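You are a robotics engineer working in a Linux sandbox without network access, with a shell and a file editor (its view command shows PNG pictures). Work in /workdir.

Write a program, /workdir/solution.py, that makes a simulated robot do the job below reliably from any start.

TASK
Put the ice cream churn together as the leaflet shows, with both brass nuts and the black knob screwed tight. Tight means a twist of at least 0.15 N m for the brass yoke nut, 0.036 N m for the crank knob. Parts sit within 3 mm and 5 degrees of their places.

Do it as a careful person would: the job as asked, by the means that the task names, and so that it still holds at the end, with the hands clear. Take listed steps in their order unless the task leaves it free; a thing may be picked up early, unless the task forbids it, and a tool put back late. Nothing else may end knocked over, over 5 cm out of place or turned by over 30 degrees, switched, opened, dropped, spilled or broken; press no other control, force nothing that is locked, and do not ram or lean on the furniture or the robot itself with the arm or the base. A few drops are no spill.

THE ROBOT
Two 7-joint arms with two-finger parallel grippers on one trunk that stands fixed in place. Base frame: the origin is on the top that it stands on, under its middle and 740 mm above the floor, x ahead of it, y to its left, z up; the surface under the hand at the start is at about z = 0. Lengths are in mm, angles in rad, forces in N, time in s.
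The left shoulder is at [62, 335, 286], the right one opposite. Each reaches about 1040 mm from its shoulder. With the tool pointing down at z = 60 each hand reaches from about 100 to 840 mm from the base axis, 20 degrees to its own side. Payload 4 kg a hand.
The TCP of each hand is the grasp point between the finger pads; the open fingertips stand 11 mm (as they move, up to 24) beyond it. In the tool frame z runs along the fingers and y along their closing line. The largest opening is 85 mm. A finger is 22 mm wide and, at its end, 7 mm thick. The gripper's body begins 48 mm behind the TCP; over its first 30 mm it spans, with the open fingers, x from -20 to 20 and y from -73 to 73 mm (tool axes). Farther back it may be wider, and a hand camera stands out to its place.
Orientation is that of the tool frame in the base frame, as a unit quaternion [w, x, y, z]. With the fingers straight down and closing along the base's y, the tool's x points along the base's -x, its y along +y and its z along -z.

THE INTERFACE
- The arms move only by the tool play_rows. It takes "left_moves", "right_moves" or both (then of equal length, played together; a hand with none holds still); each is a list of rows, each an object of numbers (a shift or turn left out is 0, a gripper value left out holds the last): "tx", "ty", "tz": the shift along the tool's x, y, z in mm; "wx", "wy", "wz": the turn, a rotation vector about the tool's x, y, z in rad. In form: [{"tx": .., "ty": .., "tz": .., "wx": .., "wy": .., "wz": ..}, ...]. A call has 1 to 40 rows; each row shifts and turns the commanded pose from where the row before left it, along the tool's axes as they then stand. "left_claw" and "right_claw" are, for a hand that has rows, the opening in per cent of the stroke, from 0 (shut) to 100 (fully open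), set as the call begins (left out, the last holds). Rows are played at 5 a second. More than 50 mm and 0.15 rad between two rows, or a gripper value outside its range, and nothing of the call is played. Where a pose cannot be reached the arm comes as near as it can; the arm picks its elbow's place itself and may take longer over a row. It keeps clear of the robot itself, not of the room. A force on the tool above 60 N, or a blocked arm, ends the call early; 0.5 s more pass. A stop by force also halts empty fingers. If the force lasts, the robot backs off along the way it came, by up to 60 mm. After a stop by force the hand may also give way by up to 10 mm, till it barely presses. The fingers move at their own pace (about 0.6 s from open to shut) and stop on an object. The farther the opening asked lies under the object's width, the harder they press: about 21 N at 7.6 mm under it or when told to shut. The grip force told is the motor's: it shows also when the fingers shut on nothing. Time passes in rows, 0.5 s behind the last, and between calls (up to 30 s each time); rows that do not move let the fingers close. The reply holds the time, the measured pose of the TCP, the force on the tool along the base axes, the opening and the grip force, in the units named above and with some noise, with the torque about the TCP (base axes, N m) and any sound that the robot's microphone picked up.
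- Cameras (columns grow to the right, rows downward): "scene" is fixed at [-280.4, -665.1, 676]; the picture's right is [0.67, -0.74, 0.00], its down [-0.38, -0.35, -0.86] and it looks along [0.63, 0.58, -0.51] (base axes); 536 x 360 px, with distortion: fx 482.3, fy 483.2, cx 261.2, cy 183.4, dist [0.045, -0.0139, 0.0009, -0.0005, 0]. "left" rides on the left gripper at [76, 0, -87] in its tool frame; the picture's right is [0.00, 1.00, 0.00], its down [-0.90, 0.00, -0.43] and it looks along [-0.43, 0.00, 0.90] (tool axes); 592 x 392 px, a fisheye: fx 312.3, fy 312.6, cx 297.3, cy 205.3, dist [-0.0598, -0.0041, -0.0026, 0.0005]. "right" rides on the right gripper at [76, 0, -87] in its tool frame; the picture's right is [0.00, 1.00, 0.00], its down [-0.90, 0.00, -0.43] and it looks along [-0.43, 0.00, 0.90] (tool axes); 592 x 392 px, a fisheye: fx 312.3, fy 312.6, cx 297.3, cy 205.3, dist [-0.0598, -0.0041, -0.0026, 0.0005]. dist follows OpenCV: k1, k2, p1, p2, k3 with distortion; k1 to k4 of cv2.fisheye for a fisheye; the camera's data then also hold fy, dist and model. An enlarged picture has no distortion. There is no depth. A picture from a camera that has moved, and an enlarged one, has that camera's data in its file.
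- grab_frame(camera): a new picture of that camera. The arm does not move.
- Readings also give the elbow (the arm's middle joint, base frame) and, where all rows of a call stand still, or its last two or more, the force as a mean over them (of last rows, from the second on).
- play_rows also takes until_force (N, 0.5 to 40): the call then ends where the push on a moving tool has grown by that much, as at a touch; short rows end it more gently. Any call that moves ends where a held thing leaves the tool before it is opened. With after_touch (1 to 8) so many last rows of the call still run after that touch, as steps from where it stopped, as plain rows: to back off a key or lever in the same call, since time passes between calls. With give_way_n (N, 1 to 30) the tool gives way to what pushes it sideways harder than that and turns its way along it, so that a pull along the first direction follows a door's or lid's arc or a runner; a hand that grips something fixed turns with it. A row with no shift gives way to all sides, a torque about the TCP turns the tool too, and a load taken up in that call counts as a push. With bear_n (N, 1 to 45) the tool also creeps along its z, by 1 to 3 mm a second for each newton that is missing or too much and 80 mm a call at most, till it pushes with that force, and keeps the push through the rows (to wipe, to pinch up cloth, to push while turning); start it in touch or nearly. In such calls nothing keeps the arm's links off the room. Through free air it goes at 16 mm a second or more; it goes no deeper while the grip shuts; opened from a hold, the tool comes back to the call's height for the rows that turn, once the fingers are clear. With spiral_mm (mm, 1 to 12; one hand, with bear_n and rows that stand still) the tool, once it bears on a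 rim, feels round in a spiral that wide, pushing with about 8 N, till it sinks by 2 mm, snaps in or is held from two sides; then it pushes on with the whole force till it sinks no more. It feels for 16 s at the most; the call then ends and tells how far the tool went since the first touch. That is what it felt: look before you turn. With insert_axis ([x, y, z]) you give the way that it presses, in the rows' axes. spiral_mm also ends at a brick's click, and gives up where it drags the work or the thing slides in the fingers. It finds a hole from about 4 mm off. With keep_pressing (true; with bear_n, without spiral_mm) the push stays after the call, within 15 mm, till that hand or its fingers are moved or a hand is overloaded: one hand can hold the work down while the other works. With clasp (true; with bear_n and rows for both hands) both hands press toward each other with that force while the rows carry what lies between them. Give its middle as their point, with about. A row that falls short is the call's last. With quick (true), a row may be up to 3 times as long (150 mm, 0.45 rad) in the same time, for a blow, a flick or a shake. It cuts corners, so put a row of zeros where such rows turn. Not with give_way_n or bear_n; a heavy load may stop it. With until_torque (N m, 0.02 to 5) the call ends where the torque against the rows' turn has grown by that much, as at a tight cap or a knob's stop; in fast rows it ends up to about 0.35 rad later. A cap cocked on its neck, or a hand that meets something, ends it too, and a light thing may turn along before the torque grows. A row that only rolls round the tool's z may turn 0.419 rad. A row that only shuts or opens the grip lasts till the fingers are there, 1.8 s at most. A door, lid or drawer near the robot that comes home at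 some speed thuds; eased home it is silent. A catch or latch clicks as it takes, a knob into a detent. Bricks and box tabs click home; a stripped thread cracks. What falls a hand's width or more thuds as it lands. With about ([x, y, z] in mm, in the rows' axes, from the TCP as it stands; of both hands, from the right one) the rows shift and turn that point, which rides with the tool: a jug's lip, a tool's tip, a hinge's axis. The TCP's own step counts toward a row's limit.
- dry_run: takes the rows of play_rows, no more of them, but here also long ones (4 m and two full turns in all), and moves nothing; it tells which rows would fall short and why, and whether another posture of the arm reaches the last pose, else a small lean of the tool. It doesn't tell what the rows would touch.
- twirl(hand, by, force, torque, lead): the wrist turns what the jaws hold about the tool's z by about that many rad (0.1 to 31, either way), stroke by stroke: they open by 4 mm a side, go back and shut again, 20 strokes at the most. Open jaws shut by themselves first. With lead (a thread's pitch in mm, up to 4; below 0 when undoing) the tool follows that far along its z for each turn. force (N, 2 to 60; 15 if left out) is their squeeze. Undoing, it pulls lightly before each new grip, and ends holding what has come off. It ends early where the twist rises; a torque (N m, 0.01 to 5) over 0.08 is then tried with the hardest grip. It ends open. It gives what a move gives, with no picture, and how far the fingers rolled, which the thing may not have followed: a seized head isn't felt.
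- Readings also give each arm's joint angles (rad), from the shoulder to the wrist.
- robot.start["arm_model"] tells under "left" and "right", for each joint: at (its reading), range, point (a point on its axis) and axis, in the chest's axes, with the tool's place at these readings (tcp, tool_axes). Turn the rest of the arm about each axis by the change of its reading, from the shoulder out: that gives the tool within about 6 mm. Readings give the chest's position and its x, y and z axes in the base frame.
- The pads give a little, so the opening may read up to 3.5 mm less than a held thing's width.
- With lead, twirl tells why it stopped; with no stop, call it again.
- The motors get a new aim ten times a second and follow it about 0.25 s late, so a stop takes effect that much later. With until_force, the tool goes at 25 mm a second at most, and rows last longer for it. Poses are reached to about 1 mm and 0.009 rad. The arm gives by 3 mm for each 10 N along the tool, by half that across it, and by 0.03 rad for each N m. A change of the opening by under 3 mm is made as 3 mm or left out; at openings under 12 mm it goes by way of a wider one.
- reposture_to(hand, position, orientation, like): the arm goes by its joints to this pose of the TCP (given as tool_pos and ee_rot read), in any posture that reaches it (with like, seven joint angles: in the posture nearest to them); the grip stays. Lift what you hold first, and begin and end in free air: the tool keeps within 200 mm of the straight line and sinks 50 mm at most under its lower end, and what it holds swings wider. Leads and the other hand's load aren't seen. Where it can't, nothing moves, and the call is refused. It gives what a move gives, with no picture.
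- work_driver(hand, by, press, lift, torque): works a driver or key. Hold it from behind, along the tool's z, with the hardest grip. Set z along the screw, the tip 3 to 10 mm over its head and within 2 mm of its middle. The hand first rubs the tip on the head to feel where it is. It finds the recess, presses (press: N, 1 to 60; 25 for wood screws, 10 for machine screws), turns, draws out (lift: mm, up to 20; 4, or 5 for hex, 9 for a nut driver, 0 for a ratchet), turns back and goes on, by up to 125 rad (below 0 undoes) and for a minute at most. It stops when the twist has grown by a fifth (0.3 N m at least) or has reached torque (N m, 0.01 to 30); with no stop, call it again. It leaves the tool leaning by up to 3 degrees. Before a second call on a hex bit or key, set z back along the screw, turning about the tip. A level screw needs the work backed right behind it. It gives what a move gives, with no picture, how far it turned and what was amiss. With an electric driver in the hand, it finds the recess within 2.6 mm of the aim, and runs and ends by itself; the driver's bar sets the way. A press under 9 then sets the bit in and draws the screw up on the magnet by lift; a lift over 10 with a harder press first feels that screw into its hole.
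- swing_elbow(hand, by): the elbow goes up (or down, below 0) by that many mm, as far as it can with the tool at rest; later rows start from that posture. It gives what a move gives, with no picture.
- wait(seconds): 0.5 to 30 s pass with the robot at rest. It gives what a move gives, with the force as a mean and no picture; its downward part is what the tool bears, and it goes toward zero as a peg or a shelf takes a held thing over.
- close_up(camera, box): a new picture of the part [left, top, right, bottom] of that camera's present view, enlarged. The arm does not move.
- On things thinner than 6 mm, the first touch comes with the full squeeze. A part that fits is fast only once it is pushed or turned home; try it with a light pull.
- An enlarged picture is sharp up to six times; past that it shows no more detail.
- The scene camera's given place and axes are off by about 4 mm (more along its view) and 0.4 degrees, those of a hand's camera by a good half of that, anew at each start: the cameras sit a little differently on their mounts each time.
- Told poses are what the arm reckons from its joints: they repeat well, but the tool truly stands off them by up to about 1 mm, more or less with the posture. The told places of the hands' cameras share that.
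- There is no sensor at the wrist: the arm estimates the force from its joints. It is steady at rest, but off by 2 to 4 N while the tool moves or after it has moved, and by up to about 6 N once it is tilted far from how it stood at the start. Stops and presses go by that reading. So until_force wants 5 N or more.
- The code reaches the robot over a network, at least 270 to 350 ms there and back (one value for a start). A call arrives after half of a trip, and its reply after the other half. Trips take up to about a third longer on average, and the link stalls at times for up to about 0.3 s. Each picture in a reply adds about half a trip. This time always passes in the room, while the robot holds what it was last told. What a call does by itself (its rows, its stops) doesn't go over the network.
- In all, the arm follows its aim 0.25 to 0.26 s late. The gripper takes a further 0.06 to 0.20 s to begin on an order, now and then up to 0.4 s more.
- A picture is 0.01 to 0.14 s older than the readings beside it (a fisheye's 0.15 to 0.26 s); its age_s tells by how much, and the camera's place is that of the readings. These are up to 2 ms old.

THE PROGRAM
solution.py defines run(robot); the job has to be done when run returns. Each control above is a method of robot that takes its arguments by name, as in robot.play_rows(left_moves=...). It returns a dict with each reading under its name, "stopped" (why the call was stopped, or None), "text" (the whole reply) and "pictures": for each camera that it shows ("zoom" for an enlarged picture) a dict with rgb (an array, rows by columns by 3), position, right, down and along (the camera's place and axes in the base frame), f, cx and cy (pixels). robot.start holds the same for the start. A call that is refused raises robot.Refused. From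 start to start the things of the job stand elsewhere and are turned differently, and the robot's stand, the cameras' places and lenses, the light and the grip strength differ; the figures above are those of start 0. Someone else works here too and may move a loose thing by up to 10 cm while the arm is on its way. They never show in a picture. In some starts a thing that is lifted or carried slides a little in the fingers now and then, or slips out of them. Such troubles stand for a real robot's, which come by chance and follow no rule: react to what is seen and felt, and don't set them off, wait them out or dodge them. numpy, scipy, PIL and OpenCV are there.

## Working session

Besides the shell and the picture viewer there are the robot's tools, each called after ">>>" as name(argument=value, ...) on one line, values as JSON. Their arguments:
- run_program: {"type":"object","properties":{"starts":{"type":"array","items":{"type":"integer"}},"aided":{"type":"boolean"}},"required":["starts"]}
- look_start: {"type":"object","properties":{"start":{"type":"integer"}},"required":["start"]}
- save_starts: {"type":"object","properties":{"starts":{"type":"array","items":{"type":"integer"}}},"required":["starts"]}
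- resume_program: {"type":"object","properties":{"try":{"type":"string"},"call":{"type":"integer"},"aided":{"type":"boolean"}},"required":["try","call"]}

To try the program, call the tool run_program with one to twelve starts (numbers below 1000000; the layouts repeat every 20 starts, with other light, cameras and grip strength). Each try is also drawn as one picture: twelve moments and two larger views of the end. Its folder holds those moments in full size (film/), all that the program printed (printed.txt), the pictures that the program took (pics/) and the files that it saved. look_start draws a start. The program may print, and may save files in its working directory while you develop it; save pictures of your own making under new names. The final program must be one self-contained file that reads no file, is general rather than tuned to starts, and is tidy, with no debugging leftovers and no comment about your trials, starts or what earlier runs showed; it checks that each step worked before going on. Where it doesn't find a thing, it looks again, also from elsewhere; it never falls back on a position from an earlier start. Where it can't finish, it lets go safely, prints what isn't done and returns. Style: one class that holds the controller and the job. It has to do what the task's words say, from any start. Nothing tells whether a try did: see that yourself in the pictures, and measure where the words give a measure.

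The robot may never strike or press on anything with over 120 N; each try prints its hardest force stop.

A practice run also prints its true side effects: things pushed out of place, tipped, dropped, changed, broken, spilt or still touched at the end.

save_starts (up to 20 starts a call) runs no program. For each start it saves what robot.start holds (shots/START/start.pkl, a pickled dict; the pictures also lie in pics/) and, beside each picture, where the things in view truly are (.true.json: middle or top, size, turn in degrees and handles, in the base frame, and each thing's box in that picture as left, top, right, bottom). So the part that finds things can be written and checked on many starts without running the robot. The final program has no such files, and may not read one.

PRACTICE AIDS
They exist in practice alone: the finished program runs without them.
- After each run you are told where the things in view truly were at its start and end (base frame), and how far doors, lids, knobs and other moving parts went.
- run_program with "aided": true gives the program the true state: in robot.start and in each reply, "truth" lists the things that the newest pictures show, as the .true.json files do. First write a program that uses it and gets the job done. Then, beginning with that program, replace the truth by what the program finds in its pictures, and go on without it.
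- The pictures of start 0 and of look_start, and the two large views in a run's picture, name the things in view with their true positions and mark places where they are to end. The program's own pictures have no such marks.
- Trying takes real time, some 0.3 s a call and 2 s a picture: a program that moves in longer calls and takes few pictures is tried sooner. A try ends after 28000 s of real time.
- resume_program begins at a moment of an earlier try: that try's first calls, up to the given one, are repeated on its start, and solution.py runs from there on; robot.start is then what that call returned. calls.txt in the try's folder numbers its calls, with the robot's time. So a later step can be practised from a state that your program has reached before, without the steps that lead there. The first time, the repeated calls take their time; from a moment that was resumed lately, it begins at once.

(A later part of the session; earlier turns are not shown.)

```bash
cd /workdir; wc -l src/*.py; ls dev runs | head -100
```

```text
  241 src/a_geom.py
  163 src/b_parts.py
  160 src/c_fit.py
  154 src/cs_search.py
   78 src/d_arm.py
  180 src/e_plan.py
  889 src/f_job.py
 1865 total
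dev:
D.json
anch.py
build.sh
bundle.py
core0.py
core1.py
det1.py
det2.py
det3.py
dims.py
e1.py
e10.py
e11.py
e12.py
e13.py
e14.py
e15.py
e2.py
e3.py
e4.py
e5.py
e6.py
e7.py
e8.py
e9.py
env.py
fit1.py
grid.py
inst.py
k0.py
last.py
lg.sh
lib0.py
mont.py
ov.py
plan1.py
prof1.py
seq.py
sub.py
t_post.py
vis.py

runs:
002_start1
003_start0
004_start0
005_start0
006_start5
007_start5
008_start5
009_start1
009_start3
010_start5
011_start5
012_start5
013_start5
014_start5
015_start5
016_start5
017_start5
018_start5
019_start5
020_start5
021_start5
022_start5
023_start0
023_start1
023_start11
023_start12
023_start13
023_start16
023_start17
023_start18
023_start2
023_start3
023_start6
023_start7
024_start0
024_start1
024_start11
024_start12
024_start13
024_start16
024_start17
024_start3
024_start6
024_start7
025_start2
025_start4
025_start5
026_start0
026_start1
026_start10
026_start11
026_start12
026_start13
026_start16
026_start17
026_start18
```

```bash
cd /workdir; cat src/f_job.py
```

```text
# ---------------------------------------------------------------- the job

ORDER = ("can", "dasher", "cover", "yoke", *NUTS, "crank", "knob")

# For each part: the height of its foot when it is put in place, and when it first meets the churn.
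SEATS = {"can": (14, 144), "dasher": (18, 144), "cover": (116, 183), "yoke": (124, 164),
         NUTS[0]: (136, 144), NUTS[1]: (136, 144), "crank": (159, 183), "knob": (175.3, 183)}
SCREWED_DOWN = {NUTS[0]: 129.5, NUTS[1]: 129.5, "knob": 171.2}
LEVEL_DOUBT = (0.003, 0.003, 0.1, 3, 3, 0.7)
ALL_ROUND = np.arange(0, 360, 30) * DEG
FINE = (2, 1.2, 0.7, 0.4, 0.25, 0.25)
TRUNK = (-100, 0)


class ChurnBuilder:
    """Drives the robot and does the job. A step that goes wrong raises RuntimeError and is tried anew."""

    def __init__(self, robot):
        self.robot, self.state = robot, robot.start
        self.arms, self.cameras = {}, {}
        for hand in HANDS:
            picture = robot.start["pictures"][hand]
            self.arms[hand] = arm_layout(robot.start["arm_model"][hand], robot.start["chest position"])
            self.cameras[hand] = Record(lens=make_view(picture, None), offset=np.eye(4),
                                        mount=inverse(self.tool(hand)) @ told_pose(picture))
        self.things = catalogue()
        self.pillars = robot_shape([arm.shoulder for arm in self.arms.values()]).cloud
        self.stud, self.stud_sides = stud_shape(), {}
        self.mounted, self.offered = set(), set()
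        self.load = self.holder = None
        self.parked, self.mishaps = set(), dict.fromkeys(HANDS, 0)
        self.surveys = 0

    # ------------------------------------------------------------ the arms

    def call(self, name, **arguments):
        reply = getattr(self.robot, name)(**arguments)
        if "clock" in reply:
            self.state = reply
        return reply

    def tool(self, hand):
        w, x, y, z = self.state[hand + "_ee_rot"]
        return frame(*Rotation.from_quat([x, y, z, w]).as_matrix().T, self.state[hand + "_tool_pos"])

    def opening(self, hand):
        return self.state[hand + "_gripper_width"]

    def joints(self, hand):
        return np.array(self.state[hand + "_joint angles"])

    def carries(self, hand):
        return self.load is not None and self.load.hand == hand

    def free_hands(self):
        return [hand for hand in HANDS if not self.carries(hand) and hand != self.holder]

    def play(self, hand, rows, opening=None, **options):
        """Plays rows. Tells whether a touch ended them."""
        if opening is not None:
            options[hand + "_claw"] = float(np.clip(100 * opening / WIDE_OPEN, 0, 100))
        self.parked.discard(hand)
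        for first in range(0, len(rows), 40):
            reply = self.call("play_rows", **{hand + "_moves": rows[first:first + 40]}, **options)
            short = "out of reach" in reply["text"]
            if reply["stopped"] or short:
                break
        self.check_load(hand, reply["stopped"])
        if short or reply["stopped"] and not options.keys() & {"until_force", "bear_n"}:
            raise RuntimeError(f"the {hand} arm stopped short: {reply['stopped'] or 'out of reach'}")
        return bool(reply["stopped"])

    def check_load(self, hand, stopped):
        if self.carries(hand):
            if stopped:
                self.call("wait", seconds=0.5)
            if self.opening(hand) < self.load.site.width - 5:
                name, self.load = self.load.name, None
                raise RuntimeError(f"the {name} slipped out of the fingers")

    def move(self, hand, *goals, step=45, **options):
        """Goes in straight lines through the goals."""
        poses = [self.tool(hand)]
        for goal in goals:
            if not np.allclose(goal, poses[-1], atol=1e-3):
                poses += between(poses[-1], goal, step)
        return len(poses) > 1 and self.play(hand, rows_through(poses), **options)

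    def roll(self, hand, angle, **options):
        count = int(abs(angle) / 0.41) + 1
        self.play(hand, [{"wz": float(angle / count)}] * count, **options)

    def set_fingers(self, hand, opening):
        self.play(hand, [{}], opening)

    def feel_down(self, hand, *goals):
        """Goes slowly through the goals, on a way that should be free."""
        if self.move(hand, *goals, until_force=12):
            self.move(hand, shift(0, 0, 8) @ self.tool(hand))
            raise RuntimeError(f"the {hand} hand met something on its way")

    def others(self, *skipped):
        """The things whose places are known, but for the boards and those skipped."""
        return [(item.body, item.pose, 0.5) for name, item in self.things.items()
                if item.pose is not None and name not in (*BOARDS, *skipped)]

    def boards(self):
        return [self.things[name].pose for name in BOARDS if self.things[name].pose is not None]

    def scene(self, *skipped, extra=()):
        clouds = [apply(pose, body.cloud) for body, pose, _ in self.others(*skipped)]
        cloud = np.vstack([self.pillars, *extra, *clouds])
        return Record(cloud=cloud, columns=cloud.T.astype(np.float32, "C"), tree=cKDTree(cloud), boards=self.boards())

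    def cargo(self, name, held):
        cloud = self.things[name].body.cloud
        return apply(held, cloud[::len(cloud) // 400 + 1])

    def effort(self, hand, tools):
        """What it costs a hand to go to each of these poses."""
        tools = np.asarray(tools)
        swing = np.array([angle_between(self.tool(hand), tool) for tool in tools])
        far = np.abs(tools[:, 1, 3] - self.arms[hand].shoulder[1]) / 400
        return strain(self.arms[hand], tools) + 0.15 * swing + far + 0.7 * (hand in self.parked)

    def can_follow(self, hand, poses):
        rows = rows_through([self.tool(hand), *poses])
        return "would fall short" not in self.call("dry_run", **{hand + "_moves": rows})["text"]

    def travel(self, plan, may_swing=True):
        """Takes a hand up, across and down to the plan's goal, if from there it can go on through
        the poses that the plan holds under `then`, and up again."""
        hand, arm, tool, scene = plan.hand, self.arms[plan.hand], self.tool(plan.hand), self.scene()
        load = self.cargo(self.load.name, self.load.held) if self.carries(hand) else None
        width = self.opening(hand) if plan.opening is None else plan.opening
        exits = ways_out(scene, arm, tool, self.opening(hand), load)[1] or [[tool, raised(tool, CEILING, width, load)]]
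        room, entries = ways_out(scene, arm, plan.goal, width, load)
        if room < -1:
            return False
        onward = [*plan.then, *(shift(0, 0, 80) @ pose for pose in plan.then[-1:])]

        def winding(path):
            roll = sum(row["wz"] for row in rows_through(path))
            return max(abs(self.joints(hand)[6] + arm.senses[6] * roll), 2) + 0.1 * abs(roll)

        for out, back in product(exits, entries):
            paths = [way_across(scene, arm, out[-1], back[-1], width, load, long_way) for long_way in (False, True)]
            for path in sorted(filter(None, paths), key=winding):
                if self.can_follow(hand, [*out[1:], *path[:-1:3], path[-1], *back[::-1], *onward]):
                    self.move(hand, *out, path[0], step=25)
                    self.move(hand, *path[1:], opening=plan.opening, step=45 if load is None else 23)
                    return self.descend(plan, back)
        up, over = (raised(paths[-1][-1], CEILING + 120, width, load) for paths in (exits, entries))
        return (may_swing and self.swing(hand, [*exits[-1], up], [over, *entries[-1][::-1], *onward])
                and self.descend(plan, entries[-1]))

    def descend(self, plan, way_out):
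        """Follows a way out backwards, feeling for anything in the way."""
        self.move(plan.hand, way_out[-1])
        if plan.opening is not None and abs(self.opening(plan.hand) - plan.opening) > 2.5:
            self.set_fingers(plan.hand, plan.opening)
        if not np.allclose(way_out[-1], plan.goal):
            self.feel_down(plan.hand, *way_out[-2::-1])
        return True

    def swing(self, hand, rise, path):
        """Lifts a hand, and takes it by its joints to the start of a path, in a posture that suits all of that."""
        joints, room = postures(self.arms[hand], path)
        room = room.min(0) * (np.abs(np.diff(joints, axis=0)).max((0, 2)) < 3)
        if room.max() <= 0 or not self.can_follow(hand, rise[1:]):
            return False
        self.move(hand, *rise, step=25)
        cost = 0.1 * np.abs(joints[0] - self.joints(hand)).sum(-1) + norm(joints[0, :, :6:2])
        like = joints[0, (cost - 4 * np.minimum(room, 0.5) + 100 * (room <= 0)).argmin()]
        return self.reposture(hand, path[0], like) and self.can_follow(hand, path[1:])

    def reposture(self, hand, goal, like):
        x, y, z, w = Rotation.from_matrix(goal[:3, :3]).as_quat().tolist()
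        try:
            self.call("reposture_to", hand=hand, position=goal[:3, 3].tolist(), orientation=[w, x, y, z],
                      like=like.tolist())
        except self.robot.Refused:
            return False
        self.check_load(hand, self.state["stopped"])
        return norm(self.tool(hand)[:3, 3] - goal[:3, 3]) < 5

    def park(self, hand):
        """Takes a hand out of the way, to its own side, and there unwinds the arm's rolling joints."""
        if hand in self.parked or hand == self.holder:
            return
        side = np.sign(self.arms[hand].shoulder[1])
        for place, yaw in product(((480, 540, 400), (320, 560, 390)), (-150, 150, 90, -90)):
            goal = pointing_down(np.multiply(place, (1, side, 1)), side * yaw * DEG)
            if self.travel(Record(hand=hand, goal=goal, then=(), opening=None if self.carries(hand) else WIDE_OPEN)):
                plain = min(postures(self.arms[hand], [goal])[0][0], key=lambda joints: norm(joints[:6:2]))
                for _ in range(3):
                    if norm((plain - self.joints(hand))[:6:2]) > 1:
                        self.reposture(hand, goal, plain)
                self.parked.add(hand)
                return
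        raise RuntimeError(f"the {hand} hand finds no way aside")

    def reach_first(self, plans, tries=10):
        """Travels to the goal of the first plan that works out, with the other hand out of the way."""
        failed = []
        for _, plan in plans:
            if any(plan.hand == other.hand and angle_between(plan.goal, other.goal) < 0.4
                   and norm(plan.goal[:3, 3] - other.goal[:3, 3]) < 130 for other in failed):
                continue
            self.park(HANDS[plan.hand == HANDS[0]])
            if self.travel(plan, may_swing=not self.carries(plan.hand)):
                return plan
            failed.append(plan)
            if len(failed) == tries:
                break
        for plan in failed:
            if self.carries(plan.hand) and self.travel(plan):
                return plan
        return None

    # ------------------------------------------------------------ looking

    def picture(self, hand, centre, radius=None, settle=True):
        """A hand camera's enlarged view of a ball, or a wide one round its centre."""
        if settle:
            self.call("wait", seconds=0.5)
        camera, tool = self.cameras[hand], self.tool(hand)
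        camera.lens.pose = tool @ camera.mount @ camera.offset
        size = np.array(camera.lens.image.shape[1::-1])
        half = 135
        if radius is not None:
            span = np.arcsin(min(1, radius / norm(centre - camera.lens.pose[:3, 3])))
            half = np.clip(camera.lens.focal[0] * span, 50, 170)
        middle = np.clip(project(camera.lens, np.array([centre], float))[0], half, size - half)
        box = [int(edge) for edge in (*(middle - half), *(middle + half))]
        picture = self.call("close_up", camera=hand, box=box)["pictures"]["zoom"]
        fingers = hand_shape(hand_boxes(self.opening(hand))[:5])
        view = make_view(picture, told_pose(picture) @ camera.offset, [(fingers, tool, 0.5)])
        view.told, view.hand = told_pose(picture), hand
        return view

    def face(self, eye, target, hands=None, yaws=range(0, 360, 30)):
        """Brings the camera of a free hand to the eye point, facing the target. Gives that hand."""
        scene, options = self.scene(), []
        sight = unit(np.subtract(target, eye))
        for hand in hands or self.free_hands():
            for yaw, pitch in product(yaws, (-15, 0, 15, 30, 45)):
                tool = pointing_down((0, 0, 0), yaw * DEG, pitch * DEG)
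                x, y, z = sight @ tool[:3, :3]
                ahead, aside = np.arctan2(-x, z) / DEG, np.arcsin(y) / DEG
                if 0 < ahead < 33 and abs(aside) < 20:
                    tool[:3, 3] = eye - apply(tool, self.cameras[hand].mount[:3, 3])
                    cost = (abs(ahead - 16) + abs(aside)) / 35 + abs(pitch) / 60 + self.effort(hand, [tool])[0]
                    options.append((cost, Record(hand=hand, goal=tool, then=(), opening=WIDE_OPEN)))
        plans = cheapest_first(options, lambda plan: crowding(clearance(scene, plan.goal, WIDE_OPEN) - 5))
        plan = self.reach_first(plans, 4)
        return plan and plan.hand

    def survey(self):
        """Wide views of the whole table, from other places each time."""
        rows = ((300, 440), (480, 230), (350, 560))[self.surveys % 3]
        self.surveys += 1
        views = []
        for k, y in enumerate(range(-380, 541, 80)):
            spot = np.array([rows[k % 2], y, 0.0])
            if hand := self.face(spot + 448 * Z, spot):
                views.append(self.picture(hand, spot))
        if len(views) < 2:
            raise RuntimeError("the hands cannot get a view of the table")
        return views

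    def set_up(self):
        """Finds the pail, learns from it how the cameras sit, and finds everything else."""
        self.clear_hands()
        views = self.survey()
        self.take_stock(views, ("pail", "leaflet"))
        pail = self.things["pail"]
        if pail.pose is None:
            raise RuntimeError("the pail is not to be seen")
        for hand in sorted(HANDS, key=self.parked.__contains__):
            centre, round_views = apply(pail.pose, (0, 0, 100)), []
            for yaw in (45, 135, 225, 315):
                if self.face(centre - 76 * compass(yaw * DEG) + 265 * Z, centre, [hand], [yaw]):
                    round_views.append(self.picture(hand, centre, 115))
            pose, offset = calibrate(pail.body, with_lugs(pail.pose, round_views), round_views)
            if len(round_views) < 3 or agreement(pail.body, pose, round_views)[0] < 0.6:
                raise RuntimeError("the pail is not where it was")
            self.cameras[hand].offset = offset
            self.note("pail", pose)
        for view in views:
            view.pose = view.told @ self.cameras[view.hand].offset
        self.things["leaflet"].pose = None
        self.take_stock(views, list(self.things)[1:])
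< truncated lines 294-608 >
...(hand=hand, goal=hover @ tool, opening=None, turn=angle,
                                 then=[hover @ tool @ shift(0, 45, 0), hover @ tool @ shift(0, -45, 0), tool]))
                   for cost, tool, angle in zip(costs, tools, turns)]
        return cheapest_first(options, lambda plan: crowding(min(
            least_room(scene, plan.then[:2], site.width, cargo),
            least_room(scene, [plan.then[2], plan.then[2] @ shift(0, 0, -RUN_UP)], opening))))

    def sight_seat(self, name):
        """Measures, past the load, what it goes on to. Gives its seat and where it first engages."""
        hand, hover = self.load.hand, self.tool(self.load.hand)
        supports = {"can": ["pail"], "dasher": ["can"], "cover": ["can", "dasher"], "yoke": ["pail", "dasher"],
                    "crank": ["dasher"], "knob": ["dasher"]}.get(name, [])
        height, radius = {"can": (110, 115), "dasher": (122, 60), "cover": (150, 55), "yoke": (135, 115),
                          "crank": (170, 24), "knob": (175, 24)}.get(name, (138, 24))
        centre, views = np.array([*self.seat(name)[0][:2, 3], height]), []
        for side in (45, -45):
            self.move(hand, hover @ shift(0, side, 0))
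            views.append(self.picture(hand, centre, radius))
            views[-1].blockers.append((self.things[name].body, self.tool(hand) @ self.load.held, 1.5))
        self.move(hand, hover)
        scores = []
        for support in supports:
            item, others = self.things[support], self.others(support)
            starts = [item.pose @ turn(Z * spin * DEG) for spin in ((0, 22, -22, 45) if name == "crank" else (0,))]
            doubt = (0.01, 0.01, 0.2, 3, 3, 0.7) if support == "dasher" else LEVEL_DOUBT
            pose, score = best_fit(item.body, starts, views, doubt, others)
            scores.append(score)
            if score > 0.3:
                self.note(support, pose)
        seat = self.seat(name)[0]
        if name in NUTS:
            others = self.others("pail")
            stud = fit(self.stud, upright(seat[:3, 3] * (1, 1, 0)), views, (0.002, 0.002, 0.01, 2, 2, 1), others)
            scores.append(agreement(self.stud, stud, views, others)[0])
            seat[:2, 3] = apply(stud, Z * STUD_TOP)[:2]
        if scores[0] < 0.3:
            self.take_stock(self.survey(), self.loose_things())
            raise RuntimeError(f"the place for the {name} is not where it was")
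        entry = apply(self.things["dasher"].pose, Z * DASHER_TOP) if name in ("cover", "yoke") else seat[:3, 3]
        return seat, entry

    def insert(self, name):
        """Brings the load to its seat on the churn and lets go of it there."""
        load = self.load
        plan = self.reach_first(self.seat_plans(load.hand, name, load.site, load.held, self.scene()))
        if plan is None:
            self.set_down()
            raise RuntimeError(f"the {name} cannot be mounted in this grip")
        hand, (height, meets) = load.hand, SEATS[name]
        self.offered.add(name)
        seat, entry = self.sight_seat(name)
        seat = seat @ turn(Z * plan.turn)

        def tool_at(place, z):
            return upright((*place[:2], z), heading(seat)) @ inverse(load.held)

        for _ in range(3):
            change = self.look_in_hand()
            self.move(hand, tool_at(entry, meets + 16))
            if change < 4:
                break
        halfway = (height + meets) / 2 + 3 * (meets - height > 20)
        way_in = tool_at(entry, meets - 6), tool_at(seat[:3, 3], halfway), tool_at(seat[:3, 3], height - 6)
        touched = self.move(hand, *way_in, until_force=7)
        if touched and self.load_height() > height + 3:
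            down = (-Z @ self.tool(hand)[:3, :3]).tolist()
            self.play(hand, [{}] * 2, bear_n=6, spiral_mm=3, insert_axis=down)
            if self.load_height() > height + 3:
                self.move(hand, shift(0, 0, height - 6 - self.load_height()) @ self.tool(hand), until_force=7)
        if not touched or abs(self.load_height() - height) > 3.5:
            self.move(hand, shift(0, 0, meets + 20 - self.load_height()) @ self.tool(hand), step=25)
            self.set_down()
            raise RuntimeError(f"the {name} did not go home")
        self.let_go(hand, load.site.width + SPARE)
        self.things[name].pose = seat
        self.mounted.add(name)

    def load_height(self):
        return (self.tool(self.load.hand) @ self.load.held)[2, 3]

    def in_place(self, name):
        """Whether a part, as last measured, sits where it belongs."""
        pose = inverse(self.things["pail"].pose) @ self.things[name].pose
        off = norm(pose[:2, 3] - (self.stud_sides.get(name, 0) * STUD_X, 0))
        low, high = SCREWED_DOWN.get(name, SEATS[name][0]), SEATS[name][0]
        slack, slant = {"can": (2.2, 3), "dasher": (5, 4), "yoke": (3, 3)}.get(name, (4, 10))
        if name == "yoke":
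            off = max(off, STUD_X * abs(pose[1, 0]))
        return off < slack and lean(pose) < slant * DEG and low - 3.5 < pose[2, 3] < high + 3.5

    def mount(self, name):
        """One attempt to get a part into its place; it ends with the part seen there."""
        for _ in range(5):
            if self.load is None:
                self.locate(name)
                if name in NUTS and name not in self.stud_sides:
                    nearer = np.sign(apply(inverse(self.things["pail"].pose), self.things[name].pose[:3, 3])[0])
                    self.stud_sides[name] = -sum(self.stud_sides.values()) or nearer
                if self.in_place(name):
                    self.mounted.add(name)
                    return
                if not self.pick(name):
                    self.set_down()
                    continue
            self.insert(name)
        raise RuntimeError(f"the {name} does not stay in its place")

    # ------------------------------------------------------------ screwing

    def turning_plans(self, place, yaws, sweeps, opening, scene, hands):
        """Ways to stand a hand upright at the place, at a yaw from which it can roll through one of the sweeps."""
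        options = []
        for hand, yaw, (rank, sweep) in product(hands, yaws, enumerate(sweeps)):
            tool = pointing_down(place, yaw)
            arc = [tool @ turn(Z * angle) for angle in np.linspace(0, sweep, int(abs(sweep) / 0.6) + 2)[1:]]
            joints, room = postures(self.arms[hand], [tool, *arc])
            smooth = np.abs(np.diff(joints, axis=0)).max((0, 2)) < 3
            cramped = max(0, 0.45 - (room.min(0) * smooth).max())
            singular = max(0, 0.5 - np.abs(joints[0, :, 1]).min())    # upper arm nearly upright
            cost = self.effort(hand, [tool])[0] + 4 * cramped + 10 * singular + 2 * (rank + self.mishaps[hand])
            options.append((cost, Record(hand=hand, goal=tool, then=arc, opening=opening, sweep=sweep)))
        return cheapest_first(options, lambda plan: crowding(least_room(scene, [plan.goal, *plan.then], opening)))

    def stand_over(self, place, yaws, sweeps, opening, scene):
        """Brings a free hand to where it can turn a part, with its elbow well clear of the trunk."""
        for _ in range(3):
            plan = self.reach_first(self.turning_plans(place, yaws, sweeps, opening, scene, self.free_hands()), 16)
            if plan is None:
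                break
            if norm(np.subtract(self.state[plan.hand + "_elbow"][:2], TRUNK)) > 180:
                return plan
            self.mishaps[plan.hand] += 1
            self.park(plan.hand)
        raise RuntimeError("no hand has room to turn there")

    def spin_down(self, name):
        """Twists shut fingertips on a nut's top till it sinks no more: the yoke leaves no room to grip and turn."""
        top = apply(self.things[name].pose, 17 * Z)
        plan = self.stand_over(top + Z * (fingertip(0) + 6), ALL_ROUND, (4.7, 3.1, 1.6), 0, self.scene(name))
        hand, start, turned, heights = plan.hand, plan.goal, [0.0], []
        while turned[-1] < 80 and len(heights) < 50:
            if not self.move(hand, shift(0, 0, -13) @ start, until_force=5):
                break
            heights.append(self.tool(hand)[2, 3])
            start = shift(0, 0, heights[-1] + 4 - start[2, 3]) @ start
            if turned[-1] > 12 and np.interp(turned[-1] - 12, turned, heights) < heights[-1] + 0.5:
                break
            sweep = min(plan.sweep, 2.7 - self.arms[hand].senses[6] * self.joints(hand)[6])
            self.roll(hand, sweep, bear_n=6)
            rolled = (heading(inverse(start) @ self.tool(hand)) + 0.5) % (2 * np.pi) - 0.5
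            self.move(hand, start @ turn(Z * rolled))
            self.roll(hand, -rolled)
            turned.append(turned[-1] + rolled)
        self.move(hand, shift(0, 0, 15) @ start)

    def twist(self, hand, tries, start=None, **arguments):
        """Turns what is between the fingers, each time from the start pose if one is given.
        Tells whether it resisted with the torque asked twice running."""
        stops = 0
        for _ in range(tries):
            stopped = self.call("twirl", hand=hand, **arguments)["stopped"]
            if stopped and "rose to the torque" not in stopped:
                self.mishaps[hand] += 1
                self.let_go(hand, 38 if self.opening(hand) > 15 else 0)
                raise RuntimeError(f"the turning was cut short: {stopped}")
            stops = stops + 1 if stopped else 0
            if start is not None:
                self.move(hand, start)
            if stops == 2:
                break
        return stops == 2

    def tighten_nut(self, name):
        item = self.things[name]
        for torque in (0.25, 0.23, 0.21, 0.2):
            for spin in range(3):
                if item.pose[2, 3] > SCREWED_DOWN[name] + 1.7 or (spin == 0 and torque < 0.24):
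                    self.spin_down(name)
                    self.mount(name)
            place = apply(item.pose, Z * (5 + fingertip(27)))
            yaws = heading(self.things["pail"].pose) + np.array([15, 195]) * DEG
            plan = self.stand_over(place, yaws, (0.65,), 38, self.scene(name, "yoke", "pail"))
            tight = self.twist(plan.hand, 7, plan.goal, by=0.5, torque=torque, lead=1)
            self.let_go(plan.hand, 38)
            if tight:
                return
        raise RuntimeError(f"the {name} does not come tight")

    def holder_plans(self, axis):
        """Ways to lay shut fingers in the handle's path, from the side, clear of a hand that turns the knob."""
        turner = hand_shape(hand_boxes(36), 12).cloud
        swept = [apply(pointing_down(axis + 36 * Z, yaw * DEG), turner) for yaw in range(0, 360, 20)]
        scene, options = self.scene(extra=swept), []
        for hand, side, slope, way in product(HANDS, np.arange(0, 360, 15) * DEG, (15, 25), (1, -1)):
            inward, along = -unit(compass(side) + np.tan(slope * DEG) * Z), way * np.cross(Z, compass(side))
            path = np.array([*axis[:2], 187]) + CRANK_REACH * compass(side)
            tool = frame(np.cross(along, inward), along, inward, path - (fingertip(0) - 10) * inward)
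            plan = Record(hand=hand, goal=tool @ shift(0, 0, -RUN_UP), then=[tool], opening=0)
            options.append((self.effort(hand, [tool])[0], plan))
        return cheapest_first(options, lambda plan: crowding(least_room(scene, [plan.goal, *plan.then], 0)))

    def tighten_knob(self):
        """One hand stops the crank's handle while the other screws the knob down."""
        knob = self.things["knob"].pose[:3, 3]
        stop = self.reach_first(self.holder_plans(knob), 16)
        if stop is None:
            raise RuntimeError("no hand can stop the crank")
        self.feel_down(stop.hand, stop.then[0])
        self.holder = stop.hand
        try:
            plan = self.stand_over(knob + Z * (12 + fingertip(26)), ALL_ROUND, (2.0,), 36, self.scene("knob"))
            tight = self.twist(plan.hand, 12, by=25, torque=0.15, lead=0.8)
            self.let_go(plan.hand, 36)
            self.park(plan.hand)
        finally:
            self.holder = None
        self.let_go(stop.hand, 0)
        if not tight:
            raise RuntimeError("the knob does not come tight")

    def tighten(self, name):
        """One attempt to screw a nut or the knob tight; it ends with the part seen screwed down."""
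        self.mount(name)
        if name in NUTS:
            self.tighten_nut(name)
        else:
            self.tighten_knob()
        self.things[name].pose[2, 3] = SCREWED_DOWN[name]
        self.locate(name)
        if not self.in_place(name) or self.things[name].pose[2, 3] > SCREWED_DOWN[name] + 2.5:
            raise RuntimeError(f"the {name} is not down on its seat")

    def set_crank(self):
        """Turns the crank by its knob till it stands across the yoke, as in the leaflet."""
        for _ in range(5):
            self.locate("crank")
            crank, knob = self.things["crank"], self.things["knob"].pose[:3, 3]
            angle = wrap(heading(crank.pose) - heading(self.things["pail"].pose) - np.pi / 2 - 1.2, np.pi) + 1.2
            if abs(angle) < 2 * DEG:
                return
            plan = self.stand_over(knob + Z * (14 + fingertip(26)), ALL_ROUND, (angle,), 34,
                                   self.scene("knob", "crank"))
            self.set_fingers(plan.hand, 0)
            self.roll(plan.hand, angle)
            crank.pose = crank.pose @ turn(-Z * angle)
            self.let_go(plan.hand, 34)
        raise RuntimeError("the crank does not stay across the yoke")

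    # ------------------------------------------------------------ the whole

    def persist(self, step, *arguments, attempts=5):
        """Tries a step till it works. Tells whether it did."""
        for attempt in range(attempts):
            try:
                if attempt in (2, 4):
                    self.clear_hands()
                step(*arguments)
                return True
            except (RuntimeError, ValueError, self.robot.Refused) as trouble:
                print(f"Setback: {trouble}.")
        return False

    def clear_hands(self):
        if self.load is not None:
            self.set_down()
        for hand in HANDS:
            self.park(hand)

    def build(self):
        steps = [("find the parts", self.set_up, ())]
        for name in (*ORDER[:6], NUTS[0], *ORDER[6:]):
            verb, step = ("tighten", self.tighten) if name in SCREWED_DOWN else ("mount", self.mount)
            steps.append((f"{verb} the {name}", step, (name,)))
        steps.append(("set the crank across the yoke", self.set_crank, ()))
        while steps and self.persist(steps[0][1], *steps[0][2]):
            print(f"Done: {steps.pop(0)[0]}.")
        self.persist(self.clear_hands, attempts=3)
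        print("Not done: " + "; ".join(step[0] for step in steps) + "." if steps else "The churn is put together.")


def run(robot):
    ChurnBuilder(robot).build()
```

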